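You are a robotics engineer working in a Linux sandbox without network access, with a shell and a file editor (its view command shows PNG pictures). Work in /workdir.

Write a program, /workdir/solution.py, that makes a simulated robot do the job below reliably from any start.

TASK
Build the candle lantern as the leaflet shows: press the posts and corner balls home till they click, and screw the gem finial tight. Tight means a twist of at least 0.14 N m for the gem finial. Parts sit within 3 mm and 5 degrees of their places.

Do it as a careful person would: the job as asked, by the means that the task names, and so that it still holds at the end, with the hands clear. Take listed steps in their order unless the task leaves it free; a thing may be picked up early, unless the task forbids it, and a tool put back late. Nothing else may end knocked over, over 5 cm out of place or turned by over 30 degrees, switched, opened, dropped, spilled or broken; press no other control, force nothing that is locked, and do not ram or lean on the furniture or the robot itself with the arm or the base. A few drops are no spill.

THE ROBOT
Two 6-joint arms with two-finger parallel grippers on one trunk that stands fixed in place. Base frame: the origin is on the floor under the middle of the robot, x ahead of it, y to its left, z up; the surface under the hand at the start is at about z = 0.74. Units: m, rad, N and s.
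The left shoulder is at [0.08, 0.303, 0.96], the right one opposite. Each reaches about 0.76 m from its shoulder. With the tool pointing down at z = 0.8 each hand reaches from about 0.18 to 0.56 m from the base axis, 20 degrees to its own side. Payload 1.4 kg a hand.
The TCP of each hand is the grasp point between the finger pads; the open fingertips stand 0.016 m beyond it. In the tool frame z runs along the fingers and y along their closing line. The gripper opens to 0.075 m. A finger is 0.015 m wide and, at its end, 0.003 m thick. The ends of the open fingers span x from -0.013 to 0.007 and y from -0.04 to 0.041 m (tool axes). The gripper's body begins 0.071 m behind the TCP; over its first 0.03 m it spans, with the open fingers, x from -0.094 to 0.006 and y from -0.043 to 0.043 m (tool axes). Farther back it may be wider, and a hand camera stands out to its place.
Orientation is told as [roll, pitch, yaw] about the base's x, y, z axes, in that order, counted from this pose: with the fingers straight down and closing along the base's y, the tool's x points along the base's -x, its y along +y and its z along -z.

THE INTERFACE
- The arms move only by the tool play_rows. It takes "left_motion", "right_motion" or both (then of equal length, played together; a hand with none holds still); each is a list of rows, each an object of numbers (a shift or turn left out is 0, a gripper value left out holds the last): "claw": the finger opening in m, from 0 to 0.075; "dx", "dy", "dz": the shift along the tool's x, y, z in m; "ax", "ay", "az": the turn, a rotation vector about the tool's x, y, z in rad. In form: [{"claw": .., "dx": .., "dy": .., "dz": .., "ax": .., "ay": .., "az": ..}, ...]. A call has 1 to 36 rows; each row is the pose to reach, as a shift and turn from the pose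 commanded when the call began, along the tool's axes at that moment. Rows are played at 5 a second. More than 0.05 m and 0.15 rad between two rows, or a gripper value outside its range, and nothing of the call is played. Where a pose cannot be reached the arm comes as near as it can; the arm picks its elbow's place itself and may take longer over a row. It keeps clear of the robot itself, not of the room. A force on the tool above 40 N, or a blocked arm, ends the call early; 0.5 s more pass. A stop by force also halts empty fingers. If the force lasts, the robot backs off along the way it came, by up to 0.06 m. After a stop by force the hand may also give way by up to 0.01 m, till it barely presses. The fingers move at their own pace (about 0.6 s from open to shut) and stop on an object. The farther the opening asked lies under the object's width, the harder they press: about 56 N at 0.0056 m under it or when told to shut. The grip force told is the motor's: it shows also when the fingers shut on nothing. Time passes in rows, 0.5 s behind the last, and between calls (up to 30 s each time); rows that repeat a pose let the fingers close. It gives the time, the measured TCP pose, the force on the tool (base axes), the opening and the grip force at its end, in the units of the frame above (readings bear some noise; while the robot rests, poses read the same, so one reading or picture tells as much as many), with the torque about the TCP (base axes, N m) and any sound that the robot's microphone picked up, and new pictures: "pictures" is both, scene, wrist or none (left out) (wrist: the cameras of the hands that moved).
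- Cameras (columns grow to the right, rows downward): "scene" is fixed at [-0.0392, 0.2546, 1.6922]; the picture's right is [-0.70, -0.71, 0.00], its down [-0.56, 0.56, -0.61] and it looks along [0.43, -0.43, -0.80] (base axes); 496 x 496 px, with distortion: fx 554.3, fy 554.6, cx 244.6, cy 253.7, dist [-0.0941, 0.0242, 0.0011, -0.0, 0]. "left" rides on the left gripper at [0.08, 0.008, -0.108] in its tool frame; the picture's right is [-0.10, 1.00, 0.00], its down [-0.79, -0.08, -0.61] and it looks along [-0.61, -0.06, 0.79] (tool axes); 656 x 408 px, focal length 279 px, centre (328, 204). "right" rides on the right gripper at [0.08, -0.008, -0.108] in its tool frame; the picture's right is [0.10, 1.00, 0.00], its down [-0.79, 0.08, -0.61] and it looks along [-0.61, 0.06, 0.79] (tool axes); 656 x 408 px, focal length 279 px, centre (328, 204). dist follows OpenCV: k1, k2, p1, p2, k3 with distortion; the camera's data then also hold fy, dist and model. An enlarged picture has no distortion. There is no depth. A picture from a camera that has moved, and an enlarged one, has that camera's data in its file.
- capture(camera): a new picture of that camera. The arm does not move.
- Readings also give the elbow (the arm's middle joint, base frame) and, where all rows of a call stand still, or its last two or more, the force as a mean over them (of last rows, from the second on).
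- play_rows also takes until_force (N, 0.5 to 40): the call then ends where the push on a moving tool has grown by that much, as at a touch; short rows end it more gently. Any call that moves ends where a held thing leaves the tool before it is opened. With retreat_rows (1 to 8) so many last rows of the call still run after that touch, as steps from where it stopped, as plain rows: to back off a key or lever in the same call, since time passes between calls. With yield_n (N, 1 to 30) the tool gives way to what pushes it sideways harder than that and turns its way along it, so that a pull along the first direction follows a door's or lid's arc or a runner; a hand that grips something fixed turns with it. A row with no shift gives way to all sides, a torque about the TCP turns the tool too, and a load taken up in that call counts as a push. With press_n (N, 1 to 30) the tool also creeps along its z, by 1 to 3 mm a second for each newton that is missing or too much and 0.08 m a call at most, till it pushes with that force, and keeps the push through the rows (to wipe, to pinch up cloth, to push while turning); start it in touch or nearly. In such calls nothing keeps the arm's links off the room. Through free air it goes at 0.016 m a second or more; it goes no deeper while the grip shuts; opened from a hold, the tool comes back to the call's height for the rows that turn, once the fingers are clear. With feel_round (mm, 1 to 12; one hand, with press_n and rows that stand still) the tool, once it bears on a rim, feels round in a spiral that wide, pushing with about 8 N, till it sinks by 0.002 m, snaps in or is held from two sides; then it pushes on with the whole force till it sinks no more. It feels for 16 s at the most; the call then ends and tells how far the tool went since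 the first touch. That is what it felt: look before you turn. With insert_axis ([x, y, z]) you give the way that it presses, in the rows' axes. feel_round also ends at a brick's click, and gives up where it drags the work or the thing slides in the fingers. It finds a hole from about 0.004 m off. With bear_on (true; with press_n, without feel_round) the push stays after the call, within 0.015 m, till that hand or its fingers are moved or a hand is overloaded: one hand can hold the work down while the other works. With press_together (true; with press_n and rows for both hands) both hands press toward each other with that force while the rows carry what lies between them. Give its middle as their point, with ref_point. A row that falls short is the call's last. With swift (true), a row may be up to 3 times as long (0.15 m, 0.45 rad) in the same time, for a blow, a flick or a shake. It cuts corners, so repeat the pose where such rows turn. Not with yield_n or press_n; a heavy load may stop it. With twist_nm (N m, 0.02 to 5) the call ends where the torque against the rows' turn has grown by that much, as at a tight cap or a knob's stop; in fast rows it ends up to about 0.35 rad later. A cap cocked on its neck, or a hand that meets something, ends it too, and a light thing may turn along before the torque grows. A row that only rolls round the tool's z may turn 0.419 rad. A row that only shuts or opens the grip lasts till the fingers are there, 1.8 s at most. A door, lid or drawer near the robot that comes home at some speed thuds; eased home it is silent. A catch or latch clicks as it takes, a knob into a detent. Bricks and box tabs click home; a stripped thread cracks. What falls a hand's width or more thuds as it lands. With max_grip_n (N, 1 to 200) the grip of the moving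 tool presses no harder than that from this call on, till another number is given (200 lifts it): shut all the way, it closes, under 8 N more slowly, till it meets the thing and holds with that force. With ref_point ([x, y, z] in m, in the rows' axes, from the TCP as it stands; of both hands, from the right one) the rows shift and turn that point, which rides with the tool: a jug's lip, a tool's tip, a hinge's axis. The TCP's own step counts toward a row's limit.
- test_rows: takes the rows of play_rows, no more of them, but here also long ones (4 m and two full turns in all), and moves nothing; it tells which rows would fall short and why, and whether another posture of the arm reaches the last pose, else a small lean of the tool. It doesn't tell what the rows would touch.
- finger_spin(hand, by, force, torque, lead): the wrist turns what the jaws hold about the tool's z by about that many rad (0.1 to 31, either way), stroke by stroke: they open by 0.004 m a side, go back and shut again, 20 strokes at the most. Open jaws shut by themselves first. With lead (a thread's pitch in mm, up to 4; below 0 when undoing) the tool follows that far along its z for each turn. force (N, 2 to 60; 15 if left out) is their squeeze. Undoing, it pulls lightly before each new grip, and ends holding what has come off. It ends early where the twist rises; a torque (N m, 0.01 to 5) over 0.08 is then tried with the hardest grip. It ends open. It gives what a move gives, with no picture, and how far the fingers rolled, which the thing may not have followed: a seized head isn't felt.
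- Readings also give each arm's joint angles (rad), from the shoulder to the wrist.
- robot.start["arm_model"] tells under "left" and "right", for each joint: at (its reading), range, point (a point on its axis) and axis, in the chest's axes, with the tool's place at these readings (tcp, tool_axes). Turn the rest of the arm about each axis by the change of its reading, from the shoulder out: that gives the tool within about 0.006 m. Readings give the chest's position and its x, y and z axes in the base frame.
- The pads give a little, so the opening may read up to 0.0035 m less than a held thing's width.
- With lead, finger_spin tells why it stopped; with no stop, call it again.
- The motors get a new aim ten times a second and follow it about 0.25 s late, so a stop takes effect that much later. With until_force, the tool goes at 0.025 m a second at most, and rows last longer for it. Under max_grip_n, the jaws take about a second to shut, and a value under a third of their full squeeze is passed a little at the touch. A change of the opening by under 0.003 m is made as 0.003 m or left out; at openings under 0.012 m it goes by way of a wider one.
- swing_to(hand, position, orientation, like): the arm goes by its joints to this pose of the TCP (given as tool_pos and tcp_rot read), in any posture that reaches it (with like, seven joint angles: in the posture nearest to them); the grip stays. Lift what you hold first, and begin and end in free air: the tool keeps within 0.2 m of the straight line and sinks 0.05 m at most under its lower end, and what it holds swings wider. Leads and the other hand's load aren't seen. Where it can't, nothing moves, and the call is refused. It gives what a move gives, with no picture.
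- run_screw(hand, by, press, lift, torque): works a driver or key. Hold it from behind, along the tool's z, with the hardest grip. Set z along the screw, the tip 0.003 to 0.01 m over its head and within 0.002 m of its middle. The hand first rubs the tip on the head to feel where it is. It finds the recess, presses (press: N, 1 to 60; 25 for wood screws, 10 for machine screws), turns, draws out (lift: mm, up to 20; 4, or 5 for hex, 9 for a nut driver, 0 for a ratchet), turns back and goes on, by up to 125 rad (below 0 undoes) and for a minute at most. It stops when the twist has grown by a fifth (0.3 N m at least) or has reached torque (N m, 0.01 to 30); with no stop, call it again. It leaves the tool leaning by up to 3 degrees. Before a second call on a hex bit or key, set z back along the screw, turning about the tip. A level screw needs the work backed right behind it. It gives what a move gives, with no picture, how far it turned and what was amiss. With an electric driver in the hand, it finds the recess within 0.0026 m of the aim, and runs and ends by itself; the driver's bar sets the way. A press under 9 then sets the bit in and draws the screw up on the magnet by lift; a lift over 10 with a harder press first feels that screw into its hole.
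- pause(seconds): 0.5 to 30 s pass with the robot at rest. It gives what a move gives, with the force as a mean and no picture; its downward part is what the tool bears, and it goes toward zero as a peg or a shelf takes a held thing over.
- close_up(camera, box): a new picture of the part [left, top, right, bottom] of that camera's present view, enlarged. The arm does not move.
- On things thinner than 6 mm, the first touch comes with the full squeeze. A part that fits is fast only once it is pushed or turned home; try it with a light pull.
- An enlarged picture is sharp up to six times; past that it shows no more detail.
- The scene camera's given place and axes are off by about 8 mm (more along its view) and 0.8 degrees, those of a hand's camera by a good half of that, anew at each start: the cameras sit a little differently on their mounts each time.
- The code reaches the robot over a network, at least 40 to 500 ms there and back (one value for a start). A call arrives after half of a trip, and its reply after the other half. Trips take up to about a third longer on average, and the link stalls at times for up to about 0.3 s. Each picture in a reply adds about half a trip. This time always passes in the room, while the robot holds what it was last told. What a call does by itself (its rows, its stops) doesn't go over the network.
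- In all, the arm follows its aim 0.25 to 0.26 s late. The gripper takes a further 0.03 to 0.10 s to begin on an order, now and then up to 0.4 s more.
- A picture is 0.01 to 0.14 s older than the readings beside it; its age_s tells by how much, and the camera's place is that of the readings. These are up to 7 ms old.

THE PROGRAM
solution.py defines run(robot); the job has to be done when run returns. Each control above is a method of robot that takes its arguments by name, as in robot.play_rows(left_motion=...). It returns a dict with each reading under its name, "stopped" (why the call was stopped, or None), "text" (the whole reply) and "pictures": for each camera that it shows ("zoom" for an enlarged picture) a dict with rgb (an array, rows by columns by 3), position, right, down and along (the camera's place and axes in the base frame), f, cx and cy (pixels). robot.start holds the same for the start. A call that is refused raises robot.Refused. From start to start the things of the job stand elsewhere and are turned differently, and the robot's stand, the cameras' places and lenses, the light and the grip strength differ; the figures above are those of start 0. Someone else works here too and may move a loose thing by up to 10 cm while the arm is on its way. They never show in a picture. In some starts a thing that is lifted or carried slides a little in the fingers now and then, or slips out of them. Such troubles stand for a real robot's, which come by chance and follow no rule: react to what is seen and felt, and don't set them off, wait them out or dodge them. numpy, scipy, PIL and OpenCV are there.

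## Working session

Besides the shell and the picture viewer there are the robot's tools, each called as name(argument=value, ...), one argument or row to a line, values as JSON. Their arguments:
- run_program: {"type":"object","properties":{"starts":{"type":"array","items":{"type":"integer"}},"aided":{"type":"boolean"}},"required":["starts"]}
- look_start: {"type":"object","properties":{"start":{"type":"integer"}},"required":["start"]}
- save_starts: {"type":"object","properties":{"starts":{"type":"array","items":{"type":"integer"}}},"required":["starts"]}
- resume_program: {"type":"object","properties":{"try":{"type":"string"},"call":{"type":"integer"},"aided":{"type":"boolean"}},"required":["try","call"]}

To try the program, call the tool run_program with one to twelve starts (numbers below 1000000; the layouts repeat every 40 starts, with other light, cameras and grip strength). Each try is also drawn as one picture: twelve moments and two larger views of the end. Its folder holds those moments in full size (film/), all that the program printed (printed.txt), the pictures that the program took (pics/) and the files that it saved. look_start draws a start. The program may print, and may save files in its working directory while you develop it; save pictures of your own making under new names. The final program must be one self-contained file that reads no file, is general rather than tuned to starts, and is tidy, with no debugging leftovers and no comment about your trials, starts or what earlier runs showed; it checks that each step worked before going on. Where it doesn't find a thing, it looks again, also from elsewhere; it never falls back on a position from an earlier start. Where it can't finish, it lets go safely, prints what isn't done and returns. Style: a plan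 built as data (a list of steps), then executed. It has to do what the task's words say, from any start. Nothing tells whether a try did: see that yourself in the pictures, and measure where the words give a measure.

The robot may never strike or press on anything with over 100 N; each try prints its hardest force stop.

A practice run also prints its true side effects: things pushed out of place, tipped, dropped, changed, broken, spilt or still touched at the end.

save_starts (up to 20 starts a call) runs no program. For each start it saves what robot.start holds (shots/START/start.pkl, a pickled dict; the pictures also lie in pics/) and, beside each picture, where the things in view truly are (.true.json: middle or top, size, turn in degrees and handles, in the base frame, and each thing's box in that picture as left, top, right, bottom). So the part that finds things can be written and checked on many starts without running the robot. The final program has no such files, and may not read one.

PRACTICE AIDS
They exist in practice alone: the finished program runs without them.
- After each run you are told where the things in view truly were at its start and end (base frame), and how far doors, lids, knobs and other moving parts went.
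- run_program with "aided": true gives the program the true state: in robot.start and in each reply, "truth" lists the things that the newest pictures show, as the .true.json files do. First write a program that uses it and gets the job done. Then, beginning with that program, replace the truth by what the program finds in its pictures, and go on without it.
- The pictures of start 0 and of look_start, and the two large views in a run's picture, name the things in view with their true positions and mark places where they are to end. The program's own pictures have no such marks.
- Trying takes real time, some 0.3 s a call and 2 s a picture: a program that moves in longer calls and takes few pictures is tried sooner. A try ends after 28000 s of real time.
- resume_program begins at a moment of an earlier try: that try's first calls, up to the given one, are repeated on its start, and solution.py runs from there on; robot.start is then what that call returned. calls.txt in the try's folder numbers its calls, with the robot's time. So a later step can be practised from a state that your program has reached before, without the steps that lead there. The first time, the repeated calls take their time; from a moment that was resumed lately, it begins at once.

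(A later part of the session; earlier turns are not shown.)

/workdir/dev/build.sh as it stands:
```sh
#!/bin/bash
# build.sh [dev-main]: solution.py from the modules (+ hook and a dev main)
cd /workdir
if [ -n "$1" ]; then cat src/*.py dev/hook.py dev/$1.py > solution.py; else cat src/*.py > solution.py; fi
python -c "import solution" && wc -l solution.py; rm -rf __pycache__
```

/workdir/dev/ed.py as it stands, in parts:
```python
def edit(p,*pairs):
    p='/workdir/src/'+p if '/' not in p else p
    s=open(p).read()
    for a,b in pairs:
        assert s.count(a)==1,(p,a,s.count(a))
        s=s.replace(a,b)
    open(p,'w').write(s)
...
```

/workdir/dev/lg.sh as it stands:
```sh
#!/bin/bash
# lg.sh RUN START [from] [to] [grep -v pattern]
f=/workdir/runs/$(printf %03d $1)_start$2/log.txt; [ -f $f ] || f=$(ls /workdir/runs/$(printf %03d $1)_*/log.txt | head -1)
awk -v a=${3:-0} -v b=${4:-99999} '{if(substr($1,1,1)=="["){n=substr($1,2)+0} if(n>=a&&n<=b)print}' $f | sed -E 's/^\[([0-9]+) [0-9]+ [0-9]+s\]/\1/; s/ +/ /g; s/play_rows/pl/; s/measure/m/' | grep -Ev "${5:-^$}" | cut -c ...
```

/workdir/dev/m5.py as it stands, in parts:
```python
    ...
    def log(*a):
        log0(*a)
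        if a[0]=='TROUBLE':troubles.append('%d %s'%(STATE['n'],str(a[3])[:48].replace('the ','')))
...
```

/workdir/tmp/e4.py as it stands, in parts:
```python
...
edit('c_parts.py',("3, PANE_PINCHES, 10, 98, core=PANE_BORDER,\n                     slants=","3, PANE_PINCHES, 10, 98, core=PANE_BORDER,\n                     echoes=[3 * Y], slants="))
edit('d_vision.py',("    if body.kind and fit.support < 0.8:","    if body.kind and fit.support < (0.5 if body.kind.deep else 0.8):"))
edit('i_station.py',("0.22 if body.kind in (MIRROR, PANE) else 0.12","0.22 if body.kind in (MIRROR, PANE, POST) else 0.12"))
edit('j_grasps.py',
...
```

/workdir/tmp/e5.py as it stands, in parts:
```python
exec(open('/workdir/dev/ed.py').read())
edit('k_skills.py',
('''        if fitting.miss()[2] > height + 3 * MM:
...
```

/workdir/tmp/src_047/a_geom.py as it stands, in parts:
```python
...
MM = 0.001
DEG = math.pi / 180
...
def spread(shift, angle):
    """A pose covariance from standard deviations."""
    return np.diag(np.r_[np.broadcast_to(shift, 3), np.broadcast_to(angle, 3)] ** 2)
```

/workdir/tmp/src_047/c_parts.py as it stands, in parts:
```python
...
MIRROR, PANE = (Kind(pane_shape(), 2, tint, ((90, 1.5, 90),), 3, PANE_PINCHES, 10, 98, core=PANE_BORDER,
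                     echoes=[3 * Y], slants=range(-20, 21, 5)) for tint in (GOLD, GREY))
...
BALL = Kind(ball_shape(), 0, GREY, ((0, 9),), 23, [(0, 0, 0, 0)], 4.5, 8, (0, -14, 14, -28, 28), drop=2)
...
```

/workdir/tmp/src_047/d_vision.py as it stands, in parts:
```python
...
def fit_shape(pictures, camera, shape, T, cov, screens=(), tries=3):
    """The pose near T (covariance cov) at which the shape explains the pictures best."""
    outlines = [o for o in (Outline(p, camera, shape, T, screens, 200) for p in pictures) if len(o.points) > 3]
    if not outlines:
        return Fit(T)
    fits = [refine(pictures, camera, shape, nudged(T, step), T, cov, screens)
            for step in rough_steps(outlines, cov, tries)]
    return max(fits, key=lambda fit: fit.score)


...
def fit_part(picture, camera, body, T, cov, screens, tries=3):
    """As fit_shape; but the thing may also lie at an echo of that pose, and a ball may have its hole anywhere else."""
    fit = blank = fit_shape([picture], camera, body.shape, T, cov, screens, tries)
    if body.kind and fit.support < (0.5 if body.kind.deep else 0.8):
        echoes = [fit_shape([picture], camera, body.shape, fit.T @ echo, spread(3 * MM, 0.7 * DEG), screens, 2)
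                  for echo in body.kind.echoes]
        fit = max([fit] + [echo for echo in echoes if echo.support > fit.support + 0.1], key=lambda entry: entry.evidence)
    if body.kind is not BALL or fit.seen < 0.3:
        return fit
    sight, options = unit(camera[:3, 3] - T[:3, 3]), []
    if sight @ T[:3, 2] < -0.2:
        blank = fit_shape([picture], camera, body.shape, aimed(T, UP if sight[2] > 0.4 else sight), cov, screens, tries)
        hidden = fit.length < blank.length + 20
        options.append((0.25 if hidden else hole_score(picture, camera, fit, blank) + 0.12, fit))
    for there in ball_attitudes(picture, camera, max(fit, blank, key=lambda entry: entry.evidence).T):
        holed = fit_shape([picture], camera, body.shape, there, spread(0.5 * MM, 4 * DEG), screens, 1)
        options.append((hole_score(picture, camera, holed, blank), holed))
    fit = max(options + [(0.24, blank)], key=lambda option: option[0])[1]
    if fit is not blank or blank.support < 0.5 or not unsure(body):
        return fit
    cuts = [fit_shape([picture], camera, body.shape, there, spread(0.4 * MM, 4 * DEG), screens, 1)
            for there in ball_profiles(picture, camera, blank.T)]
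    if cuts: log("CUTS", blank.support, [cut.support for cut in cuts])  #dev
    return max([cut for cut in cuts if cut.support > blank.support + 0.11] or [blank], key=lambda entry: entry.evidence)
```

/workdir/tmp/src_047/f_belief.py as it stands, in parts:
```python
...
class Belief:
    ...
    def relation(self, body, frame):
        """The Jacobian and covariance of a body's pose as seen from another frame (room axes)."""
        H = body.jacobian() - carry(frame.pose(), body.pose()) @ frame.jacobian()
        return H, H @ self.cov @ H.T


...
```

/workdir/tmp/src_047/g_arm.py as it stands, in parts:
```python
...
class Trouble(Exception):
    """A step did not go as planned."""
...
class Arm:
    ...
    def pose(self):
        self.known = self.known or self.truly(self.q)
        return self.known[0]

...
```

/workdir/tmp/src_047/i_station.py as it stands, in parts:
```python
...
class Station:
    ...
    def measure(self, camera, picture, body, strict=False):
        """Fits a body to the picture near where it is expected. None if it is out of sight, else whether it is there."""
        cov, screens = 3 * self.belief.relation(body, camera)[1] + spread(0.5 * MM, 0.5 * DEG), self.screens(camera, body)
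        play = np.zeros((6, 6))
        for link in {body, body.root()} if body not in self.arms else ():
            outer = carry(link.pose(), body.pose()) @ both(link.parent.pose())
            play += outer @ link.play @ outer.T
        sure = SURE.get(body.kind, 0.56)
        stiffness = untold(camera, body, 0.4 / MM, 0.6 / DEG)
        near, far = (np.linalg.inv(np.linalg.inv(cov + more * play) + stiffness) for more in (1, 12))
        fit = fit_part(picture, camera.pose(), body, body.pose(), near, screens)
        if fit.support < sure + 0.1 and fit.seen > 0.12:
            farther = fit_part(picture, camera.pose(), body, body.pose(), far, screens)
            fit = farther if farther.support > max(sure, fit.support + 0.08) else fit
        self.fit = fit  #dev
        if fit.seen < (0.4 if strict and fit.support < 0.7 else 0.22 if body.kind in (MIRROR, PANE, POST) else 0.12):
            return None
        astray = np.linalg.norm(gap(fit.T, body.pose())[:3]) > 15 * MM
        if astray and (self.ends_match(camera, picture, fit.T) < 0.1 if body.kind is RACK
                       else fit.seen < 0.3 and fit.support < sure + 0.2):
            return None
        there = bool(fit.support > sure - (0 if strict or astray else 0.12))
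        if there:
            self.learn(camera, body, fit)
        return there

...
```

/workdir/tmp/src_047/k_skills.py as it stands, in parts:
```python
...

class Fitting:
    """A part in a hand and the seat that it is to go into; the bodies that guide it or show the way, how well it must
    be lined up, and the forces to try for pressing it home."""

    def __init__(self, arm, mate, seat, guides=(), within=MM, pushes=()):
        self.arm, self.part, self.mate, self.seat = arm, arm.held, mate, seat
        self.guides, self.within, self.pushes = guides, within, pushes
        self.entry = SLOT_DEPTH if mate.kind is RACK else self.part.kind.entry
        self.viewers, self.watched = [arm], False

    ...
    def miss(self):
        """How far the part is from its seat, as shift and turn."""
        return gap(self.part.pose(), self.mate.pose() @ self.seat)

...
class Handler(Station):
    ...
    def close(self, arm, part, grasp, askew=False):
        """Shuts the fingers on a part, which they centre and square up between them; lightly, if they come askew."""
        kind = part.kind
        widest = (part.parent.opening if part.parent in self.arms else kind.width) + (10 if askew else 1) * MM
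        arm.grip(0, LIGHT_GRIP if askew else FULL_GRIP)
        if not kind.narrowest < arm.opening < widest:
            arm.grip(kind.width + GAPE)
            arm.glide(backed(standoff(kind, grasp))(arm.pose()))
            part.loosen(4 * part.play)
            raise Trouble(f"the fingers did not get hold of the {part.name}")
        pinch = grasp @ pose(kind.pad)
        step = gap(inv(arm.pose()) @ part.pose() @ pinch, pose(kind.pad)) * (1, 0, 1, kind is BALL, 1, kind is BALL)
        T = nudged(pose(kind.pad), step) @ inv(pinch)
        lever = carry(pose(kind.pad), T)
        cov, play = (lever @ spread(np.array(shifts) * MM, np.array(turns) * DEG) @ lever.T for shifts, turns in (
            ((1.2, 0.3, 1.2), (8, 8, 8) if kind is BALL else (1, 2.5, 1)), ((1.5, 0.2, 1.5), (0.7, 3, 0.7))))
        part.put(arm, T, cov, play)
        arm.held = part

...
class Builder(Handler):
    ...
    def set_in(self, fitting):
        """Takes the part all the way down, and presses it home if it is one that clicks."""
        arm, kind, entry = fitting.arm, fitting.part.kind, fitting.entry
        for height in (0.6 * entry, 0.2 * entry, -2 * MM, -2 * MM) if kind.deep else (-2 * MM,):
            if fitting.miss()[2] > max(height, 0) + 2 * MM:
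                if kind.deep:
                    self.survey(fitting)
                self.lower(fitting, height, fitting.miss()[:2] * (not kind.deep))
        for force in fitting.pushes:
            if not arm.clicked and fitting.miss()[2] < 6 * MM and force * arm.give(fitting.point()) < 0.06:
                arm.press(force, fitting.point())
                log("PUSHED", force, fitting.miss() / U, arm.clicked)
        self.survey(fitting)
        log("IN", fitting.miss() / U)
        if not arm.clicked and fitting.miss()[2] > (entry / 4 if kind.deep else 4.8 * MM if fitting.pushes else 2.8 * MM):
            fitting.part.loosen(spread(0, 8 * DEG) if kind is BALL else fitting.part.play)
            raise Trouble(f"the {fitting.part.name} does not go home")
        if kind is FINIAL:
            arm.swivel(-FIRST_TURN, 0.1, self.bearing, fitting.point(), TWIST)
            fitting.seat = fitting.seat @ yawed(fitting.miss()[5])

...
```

```bash
cd /workdir && cat > tmp/e1.py <<'E'
exec(open('/workdir/dev/ed.py').read())
edit('k_skills.py',
("""        cov, play = (lever @ spread(np.array(shifts) * MM, np.array(turns) * DEG) @ lever.T for shifts, turns in (
            ((1.2, 0.3, 1.2), (8, 8, 8) if kind is BALL else (1, 2.5, 1)), ((1.5, 0.2, 1.5), (0.7, 3, 0.7))))
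""","""        cov, play = (lever @ spread(np.array(shifts) * MM, np.array(turns) * DEG) @ lever.T
                     for shifts, turns in (BALL_HOLD if kind is BALL else FLAT_HOLD if kind.deep else HOLD))
"""),
("""class Fitting:
""","""# How well a part's pose in the fingers is known, and how far it may slide there (mm and degrees, in the tool's axes).
HOLD = ((1.2, 0.3, 1.2), (1, 2.5, 1)), ((1.5, 0.2, 1.5), (0.7, 3, 0.7))
BALL_HOLD = ((1.2, 0.3, 1.2), (8, 8, 8)), HOLD[1]
FLAT_HOLD = ((1.2, 0.15, 1.2), (0.25, 2.5, 0.25)), ((1.5, 0.06, 1.5), (0.1, 3, 0.1))


class Fitting:
"""),
("""        log("IN", fitting.miss() / U)
""","""        log("IN", fitting.miss() / U)
        if kind.deep and abs(fitting.miss()[:3] @ fitting.part.pose()[:3, 1]) > 5.5 * MM:
            raise Trouble(f"the {fitting.part.name} has missed its grooves")
"""))
edit('d_vision.py',
("""    return max(fits, key=lambda fit: fit.score)
""","""    return max(fits, key=lambda fit: max(fit.evidence, fit.score - 0.4))
"""),
("""    if body.kind and fit.support < (0.5 if body.kind.deep else 0.8):
""","""    if body.kind and not isinstance(body.parent, Arm) and fit.support < (0.5 if body.kind.deep else 0.8):
"""))
edit('i_station.py',
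("""        cov, screens = 3 * self.belief.relation(body, camera)[1] + spread(0.5 * MM, 0.5 * DEG), self.screens(camera, body)
""","""        slack = 0.15 if body.kind in (MIRROR, PANE) and body.parent is camera.parent else 0.5
        cov, screens = 3 * self.belief.relation(body, camera)[1] + spread(slack * MM, slack * DEG), self.screens(camera, body)
"""),
("""            fit = farther if farther.support > max(sure, fit.support + 0.08) else fit
""","""            fit = farther if farther.support > max(sure, fit.support + 0.08) and farther.evidence > fit.evidence else fit
"""))
E
python tmp/e1.py; cat src/g_arm.py | sed -n 1,110p
```

```text
# ---------------------------------------------------------------------------
# An arm: its readings, its true pose as far as it is known, and its motions
# ---------------------------------------------------------------------------

ROW_KEYS = ("dx", "dy", "dz", "ax", "ay", "az")
WIDEST = 75 * MM
LIGHT_GRIP, FULL_GRIP = 10, 200
LINK_MASSES = (1.2, 0.8, 0.45, 0.4, 0.4)
STIFFNESS = np.array([80, 80, 80, 10, 10, 10])   # of the joints, N m per rad
WOBBLE = 0.0025
# Mean and deviation of the errors between readings and truth.
JOINT_ERRORS = np.vstack([
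    [(0, WOBBLE)] * 6,                                                # what the terms below leave over
    [(0, 0.03)] * 6,                                                  # zero offsets
    [(0, 0), (0.004, 0.002), (0.004, 0.002), (0.014, 0.006), (0.014, 0.006), (0, 0)],  # give under weight
    [(0, 0), (0.002, 0.003), (0.002, 0.003), (0.002, 0.003), (0.002, 0.003), (0, 0)],  # play
    [(0, 0.005)] * 12])                                               # eccentricity
FRAME_ERRORS = np.vstack([
    [(0, 0.003)] * 3, [(0, 0.008), (-0.014, 0.008), (0, 0.008)],      # the arm's foot
    [(0, 0.002)] * 3, [(0, 0.001)] * 3])                              # link lengths, hand


class Trouble(Exception):
    """A step did not go as planned."""


def last_short_row(reply):
    """The number of the last row that the arm fell short of, or would; 0 if there is none."""
    rows = re.search(r"(?:fall short|the arm can): rows? ([\d, ]+)", reply["text"])
    return max(map(int, re.findall(r"\d+", rows[1]))) if rows else 0


class Camera(Body):
    def __init__(self, arm):
        super().__init__(arm.belief, name=arm.name)
        first = arm.robot.start["pictures"][arm.name]
        self.lens, self.level = Lens(first), np.percentile(np.mean(first["rgb"], 2), 75)
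        self.mount = inv(read_pose(arm.robot.start, arm.name)) @ self.lens.read_pose
        self.put(arm, self.mount, spread(4 * MM, 0.45 * DEG))

    def covers(self, tools, points, border=30):
        """Whether each point shows beside the fingers, for each tool pose."""
        views = np.linalg.inv(tools @ self.T)
        spots = points @ views[:, :3, :3].transpose(0, 2, 1) + views[:, None, :3, 3]
        across, down, ahead = np.moveaxis(spots, -1, 0)
        return self.lens.shows(spots, border) & (down < np.maximum(-0.16 * ahead, 1.1 * np.abs(across) - 0.3 * ahead))

    def shoot(self, points=None, most=6.0):
        """A picture, enlarged around points of the room if any are given."""
        zoom, robot = 1, self.parent.robot
        if points is not None:
            pixels = self.lens.project(moved(inv(self.pose()), points))
            size = np.array([self.lens.width, self.lens.height])
            low, high = np.clip(pixels.min(0), 0, size), np.clip(pixels.max(0), 0, size)
            zoom = min(most, (size / (high - low + 16)).min())
        if zoom > 1.1:
            corner = np.clip((low + high - size / zoom) / 2, 0, size - size / zoom)
            data = robot.close_up(camera=self.name, box=np.r_[corner, corner + size / zoom].tolist())["pictures"]["zoom"]
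        else:
            data = robot.capture(camera=self.name)["pictures"][self.name]
        picture = Picture(data, self.level)
        self.parent.sense(picture.read_pose @ inv(self.mount))
        return picture


class Arm:
    kind = None

    def __init__(self, robot, belief, name, reply):
        self.robot, self.belief, self.name = robot, belief, name
        self.chain = Chain(robot.start["arm_model"][name], np.array(robot.start["chest position"]))
        errors = np.vstack([JOINT_ERRORS, FRAME_ERRORS])
        self.errors, self.slot = errors[:, 0], belief.add(self, np.diag(errors[:, 1] ** 2))
        self.read = self.rest = read_pose(reply, name)
        self.q, self.known = self.chain.solve(self.read)[0], None
        self.camera = Camera(self)
        self.held, self.clicked = None, False
        self.hear(reply)

    @property
    def shape(self):
        return hand_shape(max(0, round(self.opening / MM * 10)))

    def truly(self, q):
        """The true tool pose at joint readings q, and its Jacobian by the errors."""
        points, axes, T = self.chain.frames(q)
        centres = np.vstack([(points[1:4] + points[2:5]) / 2, points[4] + np.outer([0.03, 0.09], T[:3, 2])])
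        moments = np.cross(centres[None] - points[:, None], -9.81 * UP) * np.array(LINK_MASSES)[:, None]
        load = (np.triu(np.einsum("jki,ji->jk", moments, axes), -1)).sum(1)
        terms = np.hstack([np.diag(t) for t in (np.ones(6), np.ones(6), load, np.tanh(load / 0.1), np.sin(q), np.cos(q))])
        points, axes, T = self.chain.frames(q + terms @ self.errors[:len(JOINT_ERRORS)])
        shifts = np.hstack([unit(points[2:5] - points[1:4]).T, T[:3, :3]])
        frame = np.hstack([carry(pose(self.chain.base), T), np.vstack([shifts, 0 * shifts])])
        joints = np.vstack([np.cross(axes, T[:3, 3] - points).T, axes.T])
        return nudged(T, frame @ self.errors[len(JOINT_ERRORS):]), np.hstack([joints @ terms, frame])

    def pose(self):
        self.known = self.known or self.truly(self.q)
        return self.known[0]

    def jacobian(self):
        self.pose()
        J = self.belief.jacobian()
        J[:, self.slot] = self.known[1]
        return J

    def absorb(self, step):
        self.errors, self.known = self.errors + step, None
```

```bash
cd /workdir && ls runs/047_start133/film | head -20; ls runs/047_start133/pics | tail -4; cat runs/047_start133/printed.txt | tail -3; grep -l "lattice pane" -r runs/047_start133 --include=*.json --include=*.txt | head; dev/build.sh m2
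```

```text
00_0s.png
01_54s.png
02_134s.png
03_223s.png
04_340s.png
05_522s.png
06_806s.png
07_994s.png
08_1224s.png
09_1504s.png
10_2054s.png
11_2326s.png
998_zoom.json
998_zoom.png
999_zoom.json
999_zoom.png
calls 1525 done 20 436 plinth is not where it should be; 911 pane 3 lies otherwise than it seemed
runs/047_start133/log.txt
2722 solution.py
```

run_program(
  starts=[133,137,138,139,140,141,142,143,144,145],
)

```text
start 133: the program ran to its end; ended at 1183 s after 800 calls; force stops 1, the hardest at 40 N; side effects: none; picture: runs/048_start133/film.png
truly, at the start (base frame, m): lantern plinth middle [0.543, -0.099, 0.753], turned 6.0 degrees; mirror pane middle [0.378, 0.17, 0.797], turned -88.0 degrees; lattice pane middle [0.446, 0.172, 0.797], turned -88.0 degrees; lattice pane middle [0.514, 0.174, 0.797], turned -88.0 degrees; lattice pane middle [0.582, 0.176, 0.797], turned -88.0 degrees; candle cup middle [0.403, -0.295, 0.76], turned -90.0 degrees; battery candle middle [0.403, -0.375, 0.781], turned -90.0 degrees; top frame middle [0.553, -0.325, 0.759], turned -90.0 degrees; lantern roof middle [0.598, -0.517, 0.774], turned 133.0 degrees; grooved post middle [0.383, 0.05, 0.808], turned -88.0 degrees; grooved post middle [0.451, 0.052, 0.808], turned -88.0 degrees; grooved post middle [0.519, 0.054, 0.808], turned -88.0 degrees; grooved post middle [0.587, 0.056, 0.808], turned -88.0 degrees; gem finial middle [0.378, -0.455, 0.76], turned 127.0 degrees; corner ball middle [0.312, -0.362, 0.75], turned 138.0 degrees; corner ball middle [0.46, -0.386, 0.758], turned -139.0 degrees
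truly, at the end (base frame, m): lantern plinth middle [0.366, -0.152, 0.753], turned 10.0 degrees; mirror pane middle [0.415, -0.143, 0.809], turned -80.0 degrees; lattice pane middle [0.357, -0.104, 0.809], turned 10.0 degrees; lattice pane middle [0.493, -0.159, 0.741], turned 106.0 degrees; lattice pane middle [0.376, -0.201, 0.809], turned -170.0 degrees; candle cup middle [0.365, -0.152, 0.772], turned 145.0 degrees; battery candle middle [0.365, -0.152, 0.797], turned 66.0 degrees; top frame middle [0.553, -0.325, 0.759], turned -90.0 degrees; lantern roof middle [0.598, -0.517, 0.774], turned 133.0 degrees; grooved post middle [0.407, -0.094, 0.808], turned -169.0 degrees; grooved post middle [0.424, -0.193, 0.808], turned -78.0 degrees; grooved post middle [0.308, -0.112, 0.808], turned -170.0 degrees; grooved post middle [0.326, -0.21, 0.808], turned -170.0 degrees; gem finial middle [0.378, -0.455, 0.76], turned 127.0 degrees; corner ball middle [0.312, -0.362, 0.75], turned 138.0 degrees; corner ball middle [0.46, -0.386, 0.758], turned -139.0 degrees
STOP front lattice pane the pane 2 is where no hand can take it
calls 800 done 11 665 right arm was stopped (stopped in row 3 (rig; 665 pane 2 is not where it should be; 786 pane 2 is where no hand can take it; 791 pane 2 is where no hand can take it; 795 pane 2 is where no hand can take it; 799 pane 2 is where no hand can take it

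start 137: the program ran to its end; ended at 1695 s after 1356 calls; force stops 0; side effects: none; picture: runs/048_start137/film.png
truly, at the start (base frame, m): lantern plinth middle [0.494, -0.193, 0.753], turned -92.0 degrees; mirror pane middle [0.337, 0.068, 0.797], turned -85.0 degrees; lattice pane middle [0.405, 0.073, 0.797], turned -85.0 degrees; lattice pane middle [0.472, 0.079, 0.797], turned -85.0 degrees; lattice pane middle [0.54, 0.084, 0.797], turned -85.0 degrees; candle cup middle [0.33, -0.374, 0.76], turned -30.0 degrees; battery candle middle [0.325, -0.449, 0.781], turned 156.0 degrees; top frame middle [0.488, -0.388, 0.759], turned 171.0 degrees; lantern roof middle [0.577, -0.65, 0.771], turned 136.0 degrees; grooved post middle [0.348, -0.052, 0.808], turned -85.0 degrees; grooved post middle [0.416, -0.046, 0.808], turned -85.0 degrees; grooved post middle [0.484, -0.041, 0.808], turned -85.0 degrees; grooved post middle [0.551, -0.035, 0.808], turned -85.0 degrees; gem finial middle [0.36, -0.586, 0.76], turned -90.0 degrees; corner ball middle [0.498, -0.652, 0.749], turned 143.0 degrees; corner ball middle [0.304, -0.612, 0.75], turned -114.0 degrees
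truly, at the end (base frame, m): lantern plinth middle [0.391, -0.205, 0.753], turned -91.0 degrees; mirror pane middle [0.441, -0.206, 0.809], turned -91.0 degrees; lattice pane middle [0.391, -0.155, 0.809], turned 179.0 degrees; lattice pane middle [0.389, -0.255, 0.809], turned 179.0 degrees; lattice pane middle [0.341, -0.204, 0.809], turned -91.0 degrees; candle cup middle [0.391, -0.204, 0.772], turned -117.0 degrees; top frame middle [0.39, -0.205, 0.871], turned -92.0 degrees; lantern roof middle [0.39, -0.205, 0.895], turned 179.0 degrees; grooved post middle [0.442, -0.156, 0.808], turned 178.0 degrees; grooved post middle [0.44, -0.256, 0.808], turned 88.0 degrees; grooved post middle [0.342, -0.153, 0.808], turned -91.0 degrees; grooved post middle [0.34, -0.253, 0.808], turned -91.0 degrees; gem finial middle [0.39, -0.205, 0.924], turned 121.0 degrees; corner ball middle [0.442, -0.259, 0.885], turned -5.0 degrees; corner ball middle [0.445, -0.153, 0.885], turned 141.0 degrees; corner ball middle [0.336, -0.256, 0.885], turned 179.0 degrees
calls 1356 done 20

start 138: the program ran to its end; ended at 1492 s after 1314 calls; force stops 0; side effects: none; picture: runs/048_start138/film.png
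truly, at the start (base frame, m): lantern plinth middle [0.516, -0.041, 0.753], turned -111.0 degrees; mirror pane middle [0.348, 0.239, 0.797], turned -92.0 degrees; lattice pane middle [0.416, 0.236, 0.797], turned -92.0 degrees; lattice pane middle [0.484, 0.234, 0.797], turned -92.0 degrees; lattice pane middle [0.552, 0.232, 0.797], turned -92.0 degrees; candle cup middle [0.368, -0.217, 0.76], turned 178.0 degrees; battery candle middle [0.355, -0.328, 0.781], turned -90.0 degrees; top frame middle [0.493, -0.233, 0.759], turned 98.0 degrees; lantern roof middle [0.535, -0.414, 0.774], turned -90.0 degrees; grooved post middle [0.345, 0.119, 0.808], turned -92.0 degrees; grooved post middle [0.413, 0.116, 0.808], turned -92.0 degrees; grooved post middle [0.481, 0.114, 0.808], turned -92.0 degrees; grooved post middle [0.549, 0.112, 0.808], turned -92.0 degrees; gem finial middle [0.35, -0.438, 0.76], turned -90.0 degrees; corner ball middle [0.294, -0.214, 0.75], turned 157.0 degrees; corner ball middle [0.336, -0.276, 0.758], turned -66.0 degrees
truly, at the end (base frame, m): lantern plinth middle [0.351, -0.077, 0.753], turned -123.0 degrees; lattice pane middle [0.324, -0.119, 0.809], turned -33.0 degrees; lattice pane middle [0.309, -0.049, 0.809], turned -123.0 degrees; candle cup middle [0.35, -0.076, 0.772], turned 176.0 degrees; battery candle middle [0.351, -0.076, 0.797], turned 143.0 degrees; top frame middle [0.35, -0.077, 0.871], turned 56.0 degrees; lantern roof middle [0.351, -0.076, 0.895], turned -34.0 degrees; grooved post middle [0.365, -0.146, 0.808], turned -123.0 degrees; grooved post middle [0.42, -0.063, 0.808], turned 147.0 degrees; grooved post middle [0.281, -0.092, 0.808], turned 147.0 degrees; gem finial middle [0.351, -0.076,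 0.924], turned 132.0 degrees; corner ball middle [0.336, -0.003, 0.885], turned -45.0 degrees; corner ball middle [0.365, -0.15, 0.885], turned -25.0 degrees; corner ball middle [0.277, -0.091, 0.885], turned -85.0 degrees; roof board middle [0.46, -0.333, 0.758], turned -90.0 degrees
calls 1314 done 20 215 arm does not bring post 2 into line with; 394 fingers do not get round mirror

start 139: the program ran to its end; ended at 1619 s after 1378 calls; force stops 0; side effects: none; picture: runs/048_start139/film.png
truly, at the start (base frame, m): lantern plinth middle [0.404, -0.178, 0.753], turned -88.0 degrees; mirror pane middle [0.279, 0.081, 0.797], turned -90.0 degrees; lattice pane middle [0.347, 0.081, 0.797], turned -90.0 degrees; lattice pane middle [0.415, 0.081, 0.797], turned -90.0 degrees; lattice pane middle [0.483, 0.081, 0.797], turned -90.0 degrees; candle cup middle [0.281, -0.355, 0.758], turned -120.0 degrees; battery candle middle [0.344, -0.663, 0.759], turned -178.0 degrees; top frame middle [0.431, -0.368, 0.759], turned 21.0 degrees; lantern roof middle [0.486, -0.557, 0.774], turned -85.0 degrees; grooved post middle [0.28, -0.039, 0.808], turned -90.0 degrees; grooved post middle [0.348, -0.039, 0.808], turned -90.0 degrees; grooved post middle [0.416, -0.039, 0.808], turned -90.0 degrees; grooved post middle [0.484, -0.039, 0.808], turned -90.0 degrees; gem finial middle [0.306, -0.438, 0.76], turned -16.0 degrees; corner ball middle [0.327, -0.495, 0.758], turned -127.0 degrees; corner ball middle [0.256, -0.506, 0.758], turned -179.0 degrees
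truly, at the end (base frame, m): lantern plinth middle [0.403, -0.177, 0.753], turned -88.0 degrees; mirror pane middle [0.453, -0.176, 0.809], turned -88.0 degrees; lattice pane middle [0.402, -0.127, 0.809], turned -178.0 degrees; lattice pane middle [0.405, -0.227, 0.809], turned -178.0 degrees; lattice pane middle [0.354, -0.179, 0.809], turned -88.0 degrees; candle cup middle [0.403, -0.176, 0.772], turned 122.0 degrees; top frame middle [0.403, -0.177, 0.871], turned 91.0 degrees; lantern roof middle [0.403, -0.177, 0.895], turned -89.0 degrees; grooved post middle [0.451, -0.125, 0.808], turned -178.0 degrees; grooved post middle [0.455, -0.225, 0.808], turned 92.0 degrees; grooved post middle [0.351, -0.129, 0.808], turned -88.0 degrees; grooved post middle [0.355, -0.229, 0.808], turned -88.0 degrees; gem finial middle [0.403, -0.177, 0.924], turned -64.0 degrees; corner ball middle [0.351, -0.231, 0.885], turned -96.0 degrees; corner ball middle [0.457, -0.228, 0.885], turned -165.0 degrees; corner ball middle [0.454, -0.123, 0.885], turned -160.0 degrees
calls 1378 done 20 901 fingers did not get hold of ball 4

start 140: the program ran to its end; ended at 1694 s after 1269 calls; force stops 0; side effects: none; picture: runs/048_start140/film.png
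truly, at the start (base frame, m): lantern plinth middle [0.488, -0.197, 0.753], turned -157.0 degrees; mirror pane middle [0.316, 0.081, 0.797], turned -93.0 degrees; lattice pane middle [0.384, 0.077, 0.797], turned -93.0 degrees; lattice pane middle [0.452, 0.073, 0.797], turned -93.0 degrees; lattice pane middle [0.52, 0.069, 0.797], turned -93.0 degrees; candle cup middle [0.32, -0.358, 0.76], turned -163.0 degrees; battery candle middle [0.304, -0.478, 0.781], turned -89.0 degrees; top frame middle [0.452, -0.382, 0.759], turned 167.0 degrees; lantern roof middle [0.486, -0.56, 0.774], turned -89.0 degrees; grooved post middle [0.311, -0.039, 0.808], turned -93.0 degrees; grooved post middle [0.378, -0.043, 0.808], turned -93.0 degrees; grooved post middle [0.446, -0.047, 0.808], turned -93.0 degrees; grooved post middle [0.514, -0.051, 0.808], turned -93.0 degrees; gem finial middle [0.405, -0.504, 0.76], turned 126.0 degrees; corner ball middle [0.293, -0.433, 0.758], turned 94.0 degrees; corner ball middle [0.347, -0.603, 0.758], turned 96.0 degrees
truly, at the end (base frame, m): lantern plinth middle [0.373, -0.22, 0.753], turned -157.0 degrees; mirror pane middle [0.419, -0.201, 0.809], turned 113.0 degrees; lattice pane middle [0.354, -0.174, 0.809], turned -158.0 degrees; lattice pane middle [0.392, -0.267, 0.809], turned -157.0 degrees; lattice pane middle [0.327, -0.24, 0.809], turned -67.0 degrees; candle cup middle [0.372, -0.22, 0.772], turned 126.0 degrees; top frame middle [0.373, -0.22, 0.871], turned 22.0 degrees; lantern roof middle [0.373, -0.221, 0.895], turned -68.0 degrees; grooved post middle [0.4, -0.155, 0.808], turned 112.0 degrees; grooved post middle [0.438, -0.247, 0.808], turned 113.0 degrees; grooved post middle [0.308, -0.193, 0.808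], turned -67.0 degrees; grooved post middle [0.346, -0.286, 0.808], turned -68.0 degrees; gem finial middle [0.373, -0.221, 0.924], turned -174.0 degrees; corner ball middle [0.304, -0.191, 0.885], turned -124.0 degrees; corner ball middle [0.442, -0.25, 0.885], turned -30.0 degrees; corner ball middle [0.402, -0.151, 0.885], turned 50.0 degrees
calls 1269 done 20

start 141: the program ran to its end; ended at 1575 s after 1362 calls; force stops 0; side effects: none; picture: runs/048_start141/film.png
truly, at the start (base frame, m): lantern plinth middle [0.474, -0.182, 0.753], turned -8.0 degrees; mirror pane middle [0.27, 0.136, 0.797], turned -90.0 degrees; lattice pane middle [0.338, 0.136, 0.797], turned -90.0 degrees; lattice pane middle [0.406, 0.136, 0.797], turned -90.0 degrees; lattice pane middle [0.474, 0.136, 0.797], turned -90.0 degrees; candle cup middle [0.273, -0.327, 0.76], turned -33.0 degrees; battery candle middle [0.329, -0.426, 0.781], turned 145.0 degrees; top frame middle [0.453, -0.375, 0.759], turned -90.0 degrees; lantern roof middle [0.503, -0.59, 0.771], turned 136.0 degrees; grooved post middle [0.272, 0.016, 0.808], turned -90.0 degrees; grooved post middle [0.34, 0.016, 0.808], turned -90.0 degrees; grooved post middle [0.408, 0.016, 0.808], turned -90.0 degrees; grooved post middle [0.476, 0.016, 0.808], turned -90.0 degrees; gem finial middle [0.239, -0.591, 0.753], turned -25.0 degrees; corner ball middle [0.22, -0.399, 0.75], turned 112.0 degrees; corner ball middle [0.354, -0.515, 0.758], turned -21.0 degrees
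truly, at the end (base frame, m): lantern plinth middle [0.373, -0.197, 0.753], turned -9.0 degrees; mirror pane middle [0.422, -0.204, 0.809], turned -99.0 degrees; lattice pane middle [0.382, -0.147, 0.809], turned 171.0 degrees; lattice pane middle [0.366, -0.246, 0.809], turned 171.0 degrees; top frame middle [0.373, -0.196, 0.871], turned -9.0 degrees; lantern roof middle [0.372, -0.197, 0.895], turned 171.0 degrees; grooved post middle [0.431, -0.155, 0.808], turned -100.0 degrees; grooved post middle [0.415, -0.254, 0.808], turned 171.0 degrees; grooved post middle [0.332, -0.14, 0.808], turned 171.0 degrees; grooved post middle [0.316, -0.238, 0.808], turned -9.0 degrees; gem finial middle [0.372, -0.197, 0.924], turned 106.0 degrees; corner ball middle [0.417, -0.257, 0.885], turned 13.0 degrees; corner ball middle [0.329, -0.136, 0.885], turned -13.0 degrees; corner ball middle [0.312, -0.24, 0.885], turned -177.0 degrees; corner ball middle [0.433, -0.152, 0.885], turned -179.0 degrees; roof board middle [0.408, -0.43, 0.758], turned -90.0 degrees
calls 1362 done 20

start 142: the program ran to its end; ended at 1613 s after 1486 calls; force stops 0; side effects: none; picture: runs/048_start142/film.png
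truly, at the start (base frame, m): lantern plinth middle [0.458, -0.085, 0.753], turned 100.0 degrees; mirror pane middle [0.413, 0.176, 0.797], turned -89.0 degrees; lattice pane middle [0.481, 0.178, 0.797], turned -89.0 degrees; lattice pane middle [0.549, 0.18, 0.797], turned -89.0 degrees; lattice pane middle [0.617, 0.181, 0.797], turned -89.0 degrees; candle cup middle [0.351, -0.242, 0.758], turned 51.0 degrees; battery candle middle [0.37, -0.347, 0.781], turned -70.0 degrees; top frame middle [0.553, -0.325, 0.759], turned -90.0 degrees; lantern roof middle [0.582, -0.479, 0.774], turned 79.0 degrees; grooved post middle [0.417, 0.057, 0.808], turned -89.0 degrees; grooved post middle [0.485, 0.058, 0.808], turned -89.0 degrees; grooved post middle [0.553, 0.06, 0.808], turned -89.0 degrees; grooved post middle [0.621, 0.061, 0.808], turned -89.0 degrees; gem finial middle [0.344, -0.562, 0.754], turned 112.0 degrees; corner ball middle [0.451, -0.374, 0.758], turned -26.0 degrees; corner ball middle [0.453, -0.43, 0.758], turned -90.0 degrees
truly, at the end (base frame, m): lantern plinth middle [0.347, -0.139, 0.753], turned 78.0 degrees; mirror pane middle [0.395, -0.149, 0.809], turned -102.0 degrees; lattice pane middle [0.357, -0.089, 0.809], turned -12.0 degrees; lattice pane middle [0.336, -0.187, 0.809], turned -12.0 degrees; lattice pane middle [0.298, -0.128, 0.809], turned -101.0 degrees; candle cup middle [0.346, -0.139, 0.772], turned 39.0 degrees; battery candle middle [0.345, -0.139, 0.797], turned -13.0 degrees; top frame middle [0.347, -0.139, 0.871], turned -102.0 degrees; lantern roof middle [0.347, -0.139, 0.895], turned 77.0 degrees; grooved post middle [0.406, -0.1, 0.808], turned -101.0 degrees; grooved post middle [0.386, -0.198, 0.808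], turned -100.0 degrees; grooved post middle [0.308, -0.08, 0.808], turned 169.0 degrees; grooved post middle [0.288, -0.177, 0.808], turned 168.0 degrees; gem finial middle [0.347, -0.139, 0.924], turned -81.0 degrees; corner ball middle [0.41, -0.098, 0.885], turned -69.0 degrees; corner ball middle [0.284, -0.179, 0.885], turned -58.0 degrees
calls 1486 done 20 496 plinth is not where it should be; 965 frame lies otherwise than it seemed

start 143: the program ran to its end; ended at 1753 s after 1267 calls; force stops 0; side effects: none; picture: runs/048_start143/film.png
truly, at the start (base frame, m): lantern plinth middle [0.44, -0.134, 0.753], turned 117.0 degrees; mirror pane middle [0.238, 0.18, 0.797], turned -93.0 degrees; lattice pane middle [0.306, 0.177, 0.797], turned -93.0 degrees; lattice pane middle [0.374, 0.174, 0.797], turned -93.0 degrees; lattice pane middle [0.442, 0.17, 0.797], turned -93.0 degrees; candle cup middle [0.216, -0.281, 0.76], turned -180.0 degrees; battery candle middle [0.19, -0.396, 0.777], turned 168.0 degrees; top frame middle [0.403, -0.325, 0.759], turned -90.0 degrees; lantern roof middle [0.446, -0.52, 0.773], turned -97.0 degrees; grooved post middle [0.234, 0.06, 0.808], turned -93.0 degrees; grooved post middle [0.302, 0.057, 0.808], turned -93.0 degrees; grooved post middle [0.37, 0.054, 0.808], turned -93.0 degrees; grooved post middle [0.438, 0.05, 0.808], turned -93.0 degrees; gem finial middle [0.248, -0.485, 0.76], turned -90.0 degrees; corner ball middle [0.269, -0.438, 0.758], turned 120.0 degrees; corner ball middle [0.347, -0.455, 0.758], turned 174.0 degrees
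truly, at the end (base frame, m): lantern plinth middle [0.313, -0.087, 0.753], turned 105.0 degrees; mirror pane middle [0.362, -0.074, 0.809], turned -76.0 degrees; lattice pane middle [0.301, -0.039, 0.809], turned 15.0 degrees; lattice pane middle [0.326, -0.135, 0.809], turned -165.0 degrees; lattice pane middle [0.264, -0.099, 0.809], turned -75.0 degrees; candle cup middle [0.313, -0.087, 0.772], turned 88.0 degrees; battery candle middle [0.313, -0.086, 0.797], turned 84.0 degrees; top frame middle [0.313, -0.087, 0.871], turned 14.0 degrees; lantern roof middle [0.313, -0.087, 0.895], turned 14.0 degrees; grooved post middle [0.374, -0.123, 0.808], turned -75.0 degrees; grooved post middle [0.349, -0.026, 0.808], turned 15.0 degrees; grooved post middle [0.252, -0.051, 0.808], turned -76.0 degrees; grooved post middle [0.277, -0.148, 0.808], turned -76.0 degrees; gem finial middle [0.313, -0.087, 0.924], turned -9.0 degrees; corner ball middle [0.274, -0.151, 0.885], turned -47.0 degrees; corner ball middle [0.352, -0.023, 0.885], turned -102.0 degrees
calls 1267 done 20 136 candle is not where it should be

start 144: the program ran to its end; ended at 1344 s after 1263 calls; force stops 0; side effects: none; picture: runs/048_start144/film.png
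truly, at the start (base frame, m): lantern plinth middle [0.485, -0.225, 0.753], turned -144.0 degrees; mirror pane middle [0.379, 0.089, 0.797], turned -92.0 degrees; lattice pane middle [0.447, 0.087, 0.797], turned -92.0 degrees; lattice pane middle [0.515, 0.085, 0.797], turned -92.0 degrees; lattice pane middle [0.582, 0.083, 0.797], turned -92.0 degrees; candle cup middle [0.403, -0.395, 0.76], turned -90.0 degrees; battery candle middle [0.438, -0.485, 0.781], turned -4.0 degrees; top frame middle [0.553, -0.425, 0.759], turned -90.0 degrees; lantern roof middle [0.583, -0.562, 0.774], turned -90.0 degrees; grooved post middle [0.376, -0.031, 0.808], turned -92.0 degrees; grooved post middle [0.444, -0.033, 0.808], turned -92.0 degrees; grooved post middle [0.512, -0.035, 0.808], turned -92.0 degrees; grooved post middle [0.58, -0.037, 0.808], turned -92.0 degrees; gem finial middle [0.439, -0.543, 0.76], turned 37.0 degrees; corner ball middle [0.326, -0.477, 0.75], turned -166.0 degrees; corner ball middle [0.471, -0.601, 0.758], turned 25.0 degrees
truly, at the end (base frame, m): lantern plinth middle [0.402, -0.234, 0.753], turned -156.0 degrees; mirror pane middle [0.448, -0.214, 0.809], turned 114.0 degrees; lattice pane middle [0.383, -0.189, 0.809], turned -156.0 degrees; lattice pane middle [0.423, -0.28, 0.809], turned -156.0 degrees; candle cup middle [0.401, -0.234, 0.772], turned -65.0 degrees; battery candle middle [0.4, -0.234, 0.797], turned -133.0 degrees; top frame middle [0.402, -0.234, 0.871], turned 113.0 degrees; lantern roof middle [0.403, -0.235, 0.895], turned -67.0 degrees; grooved post middle [0.427, -0.168, 0.808], turned 114.0 degrees; grooved post middle [0.468, -0.259, 0.808], turned -156.0 degrees; grooved post middle [0.336, -0.209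, 0.808], turned -66.0 degrees; grooved post middle [0.377, -0.3, 0.808], turned -66.0 degrees; gem finial middle [0.403, -0.235, 0.924], turned 52.0 degrees; corner ball middle [0.43, -0.165, 0.885], turned -133.0 degrees; corner ball middle [0.472, -0.262, 0.885], turned -85.0 degrees; corner ball middle [0.374, -0.304, 0.885], turned -73.0 degrees
calls 1263 done 20 922 ball 1 is where no hand can take it

start 145: the program ran to its end; ended at 1916 s after 1681 calls; force stops 0; side effects: none; picture: runs/048_start145/film.png
truly, at the start (base frame, m): lantern plinth middle [0.441, 0.042, 0.753], turned 92.0 degrees; mirror pane middle [0.411, 0.31, 0.797], turned -88.0 degrees; lattice pane middle [0.479, 0.312, 0.797], turned -88.0 degrees; lattice pane middle [0.547, 0.313, 0.797], turned -88.0 degrees; lattice pane middle [0.615, 0.315, 0.797], turned -88.0 degrees; candle cup middle [0.399, -0.114, 0.76], turned -120.0 degrees; battery candle middle [0.416, -0.208, 0.781], turned 135.0 degrees; top frame middle [0.53, -0.134, 0.759], turned -11.0 degrees; lantern roof middle [0.597, -0.369, 0.773], turned 19.0 degrees; grooved post middle [0.416, 0.19, 0.808], turned -88.0 degrees; grooved post middle [0.484, 0.192, 0.808], turned -88.0 degrees; grooved post middle [0.552, 0.194, 0.808], turned -88.0 degrees; grooved post middle [0.62, 0.195, 0.808], turned -88.0 degrees; gem finial middle [0.36, -0.283, 0.76], turned -127.0 degrees; corner ball middle [0.479, -0.237, 0.758], turned -157.0 degrees; corner ball middle [0.555, -0.259, 0.758], turned -86.0 degrees
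truly, at the end (base frame, m): lantern plinth middle [0.38, 0.058, 0.753], turned 79.0 degrees; lattice pane middle [0.371, 0.009, 0.809], turned 169.0 degrees; lattice pane middle [0.331, 0.067, 0.809], turned 79.0 degrees; top frame middle [0.38, 0.059, 0.871], turned -11.0 degrees; lantern roof middle [0.38, 0.058, 0.895], turned 79.0 degrees; gem finial middle [0.38, 0.058, 0.924], turned 17.0 degrees; corner ball middle [0.422, -0.003, 0.885], turned -19.0 degrees; corner ball middle [0.318, 0.017, 0.885], turned 175.0 degrees; corner ball middle [0.338, 0.121, 0.885], turned 13.0 degrees; corner ball middle [0.442, 0.101, 0.885], turned -127.0 degrees
calls 1681 done 20 1012 fingers do not get round ball 2; 1024 fingers do not get round ball 2; 1141 hole of ball 3 does not show; 1206 fingers do not get round ball 2; 1219 fingers do not get round ball 2
```

```bash
cd /workdir; W=260 dev/lg.sh 48 133 640 690 | cut -c1-260
```

```text
640 m r pane 1 True sup 0.58 seen 0.30 surp 1 moved [-0.2 0.2 0.3 0. -0.1 0. ] z2.6
640 IN [-1.37 -0.98 3.95 -0.31 0.97 -0.27]
641 pl l 2 [0. 0. 0. 0. 0. 0.] F[-0. 0. 1.] T[0.01 0. 0.03] w9.9 {'stops so far': '1, the hardest at 40 N'}
642 pl l 9 [-20.51 1.57 -70.49 0.23 -0.05 0.09] F[ 1. -1. -2.] T[-0.08 0. -0.04] w9.9 {'stops so far': '1, the hardest at 40 N'}
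643 m l plinth True sup 0.83 seen 0.13 surp 1 moved [-1.1 -0.8 -0.3 -0. 0.1 -0.2] z2.1
644 m l pane 1 True sup 0.71 seen 0.29 surp 2 moved [ 0.1 0.6 -0.2 0.9 -0.1 0.2] z2.4
645 m r plinth None sup 0.76 seen 0.09 surp -1 moved [ 0. -0. 0. 0. -0. -0.] z2.1
646 m r pane 1 True sup 0.77 seen 0.38 surp 10 moved [-2.4 3.7 1. -1. 0.6 -4.2] z2.6
646 SEATED [True, True] [-0.15 0.5 0.71 -0.16 0.49 -1.31]
646 CHECKPOINT right lattice pane
647 pl l 24 [-17.55 652.51 -82.97 -10.12 30.23 -41.42] F[2. 1. 1.] T[0.07 0.01 0.04] w9.9 {'stops so far': '1, the hardest at 40 N'}
648 FETCH pane 2 right cost 13.2 tilt 60 [19.8 0. 87.27] slant 10
649 pl r 14 [-129.46 99.41 359.38 2.49 8.25 -29.24] F[10. 6. -2.] T[-0.14 0.03 -0.02] w16.0 {'stops so far': '1, the hardest at 40 N'}
650 m r rack True sup 0.85 seen 0.23 surp 3 moved [-1.8 -0.3 0.6 -0.1 0.1 0.1] z1.0
651 m r pane 2 True sup 0.55 seen 0.59 surp 1 moved [ 0.3 -0.1 -0. 0.1 -2.3 -0.3] z2.4
652 m r right True sup 0.85 seen 1.00 surp 0 moved [-0. -0. -0. -0. 0. -0.] z2.6
653 pl r 2 [-0.43 5.88 11.91 1.23 0.06 -1.64] F[-8. -5. 1.] T[0.09 0. 0. ] w16.0 {'stops so far': '1, the hardest at 40 N'}
654 m r pane 2 True sup 0.56 seen 0.56 surp 2 moved [ 0.1 0.2 -0.4 -0. 0.2 -0.2] z2.4
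655 m r right True sup 0.85 seen 1.00 surp 0 moved [-0. -0. -0. 0. 0. -0.] z2.6
656 pl r 8 [ 6.47 -0.4 57.61 -0.17 0.46 0.52] F[-4. -4. 0.] T[ 0.03 -0.09 0.06] w16.0 {'stops so far': '1, the hardest at 40 N'}
657 pl r 1 [ 0.11 -1.81 0.27 0.35 0.1 0.38] F[ 5. 5. -2.] T[-0.05 0.02 0.07] w16.0 {'stops so far': '1, the hardest at 40 N'}
658 pl r 2 [0. 0. 0. 0. 0. 0.] {'max_grip_n': 10} F[ 0. -1. 1.] T[-0.11 0.15 0.36] w3.5 {'stops so far': '1, the hardest at 40 N'}
659 pl r 6 [-31.11 -1.64 -15.41 -0.57 -0.34 -0.13] F[ 1. 1. -4.] T[0.04 0.01 0.18] w3.2 {'stops so far': '1, the hardest at 40 N'}
660 pl r 2 [0. 0. 0. 0. 0. 0.] F[ 0. -0. -3.] T[ 0.01 -0.03 0.13] w3.2 {'stops so far': '1, the hardest at 40 N'}
661 m r pane 2 True sup 0.68 seen 0.36 surp 13 moved [ 1.9 1.4 0.7 1.4 -0.2 1.8] z1.4
662 m r pane 2 True sup 0.74 seen 0.32 surp 1 moved [ 0.1 2. 0.1 1.3 -0. 0.2] z1.4
662 PLACE costs [ 4.64 1000002.36]
664 pl r 15 [ 93.25 66.41 -400.9 64.31 5.41 44.7 ] F[2. 0. 2.] T[ 0.03 -0.03 0.06] w1.3 {'stops so far': '1, the hardest at 40 N'}
664 NOT THERE 1 [ -7.36 -7.64 -21.81 -3.44 4.15 -0.63] [ 0.4 -0.36 2.45 -0.01 0.22 0.19] (array([ 0.4 , -0.32, 2.46, 0.03, 0.24, 0.17]), np.float64(0.5937412882634963)) [0.403, -0.356, 0.0, 2.452, -0.012, 1.792, 0.188]
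665 pl r 3 [23.17 -7.94 3.09 2.16 4.51 -2.13] F[ 0. -0. 1.] T[ 0.09 -0.06 -0.03] w0.0 {'stopped': 'stopped in row 3 (right hand): the held thing left the tool; the commanded pose is now the md one', 'heard': 'thud', 'stops so far': '1, the hardest at 40 N', 's
665 TEXT heard: thud | stops so far: 1, the hardest at 40 N | stopped in row 3 (right hand): the held thing left the tool; the commanded pose is now the md one
665 TROUBLE right lattice pane : the right arm was stopped (stopped in row 3 (right hand): the held thing left the tool; the commanded pose is now the md one)
665 TROUBLE right lattice pane : the pane 2 is not where it should be
667 pl r 17 [ -2.69 -33.48 -20.08 -43.37 45.68 -83.75] F[-2. -0. -1.] T[-0.01 -0.06 -0.07] w0.0 {'stops so far': '1, the hardest at 40 N'}
668 m r plinth None sup 0.58 seen 0.39 surp -1 moved [-0. 0. 0. 0. 0. 0.] z1.0
668 m r rack True sup 0.73 seen 0.31 surp 20 moved [-12. 0.6 -1.7 -0. 0.4 -5.8] z1.0
668 m r tray True sup 0.87 seen 0.30 surp 7 moved [ 2. -1.8 1.1 -0.1 -0.2 -0.3] z1.0
669 examine pane 2 sup 0.66 seen 0.91 col 0.92 [ 0.5 -0.16 0.74] tilt 91/91
669 FRONT 302.44411817750176 172.00000000000003
670 pl r 23 [290.84 178.69 -17.06 -3.59 -2.85 147.44] F[-2. 2. -1.] T[-0.01 -0.02 0.07] w0.0 {'stops so far': '1, the hardest at 40 N'}
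671 FETCH pane 3 left cost 18.0 tilt 49 [29.12 0. 91.5 ] slant 10
672 pl l 17 [ 11.29 -469.57 126.79 23.65 43.33 -36.42] F[-12. -4. 0.] T[ 0.12 -0.02 -0.01] w16.0 {'stops so far': '1, the hardest at 40 N'}
673 m l rack True sup 0.77 seen 0.74 surp 12 moved [-6.6 -4. 0.4 -0. 0.2 -0.1] z1.6
674 m l pane 3 True sup 0.68 seen 0.64 surp 2 moved [-0.5 -1.3 -0.7 0.2 2.3 -0. ] z2.2
675 m l left True sup 0.73 seen 1.00 surp 0 moved [-0. -0. -0. -0. 0. 0.] z2.6
676 pl l 3 [ 3.45 2.15 21.66 -1.92 0.03 -2.11] F[-3. -1. 1.] T[ 0. -0.02 -0.01] w16.0 {'stops so far': '1, the hardest at 40 N'}
677 pl l 1 [-1.05 -0.04 -1.22 -0.04 -0.25 0. ] F[-5. -1. -0.] T[-0.02 -0.01 0. ] w16.0 {'stops so far': '1, the hardest at 40 N'}
678 pl l 1 [-0.93 -0.06 -1.04 0.12 -0.23 0.22] F[10. 3. 0.] T[-0.01 0.03 -0.04] w16.0 {'stops so far': '1, the hardest at 40 N'}
679 m l pane 3 True sup 0.66 seen 0.66 surp 0 moved [-0.4 -0.1 -0.7 0. 0.1 0. ] z2.2
680 m l left True sup 0.70 seen 1.00 surp 0 moved [ 0. -0. -0. -0. 0. 0.] z2.6
681 pl l 5 [-2.58 0.13 35.3 -0. -0.3 0.07] F[ 9. 3. -1.] T[-0.03 0.03 -0.01] w16.0 {'stops so far': '1, the hardest at 40 N'}
682 pl l 1 [ 1.06 0.07 1.21 -0.07 -0.02 -0.06] F[2. 0. 0.] T[-0.01 0.01 -0.01] w16.0 {'stops so far': '1, the hardest at 40 N'}
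683 pl l 2 [0. 0. 0. 0. 0. 0.] {'max_grip_n': 10} F[2. 1. 2.] T[ 0.16 0.04 -0.21] w5.8 {'stops so far': '1, the hardest at 40 N'}
684 pl l 6 [ 25.53 0.71 -22.81 -0.36 -0.21 -0.5 ] F[-9. -1. -0.] T[ 0.11 -0.03 -0.02] w2.6 {'stops so far': '1, the hardest at 40 N'}
685 pl l 2 [0. 0. 0. 0. 0. 0.] F[-3. -0. -1.] T[ 0.03 -0.01 -0.01] w2.2 {'stops so far': '1, the hardest at 40 N'}
686 m l pane 3 True sup 0.63 seen 0.50 surp 2 moved [ 0.5 -2.7 -0.6 -1.2 -0.3 -0.2] z2.0
687 m l pane 3 True sup 0.64 seen 0.50 surp 1 moved [ 0.2 -1. -0.6 -0.3 -0.1 -0.1] z2.0
687 PLACE costs [1000001.55 1000001.55]
687 REGRASP direct 1000001.6 down 1000000.0 over 10.9 [ 0.72 0. -0.69]
689 pl l 14 [252.83 200.28 -68.49 33.31 -51.32 49.22] F[ 4. -4. 4.] T[ 0.05 0.09 -0.1 ] w2.2 {'stops so far': '1, the hardest at 40 N'}
690 m l pane 3 True sup 0.59 seen 0.50 surp 1 moved [-0. 0.1 0. -0. -0.1 0.1] z2.0
```

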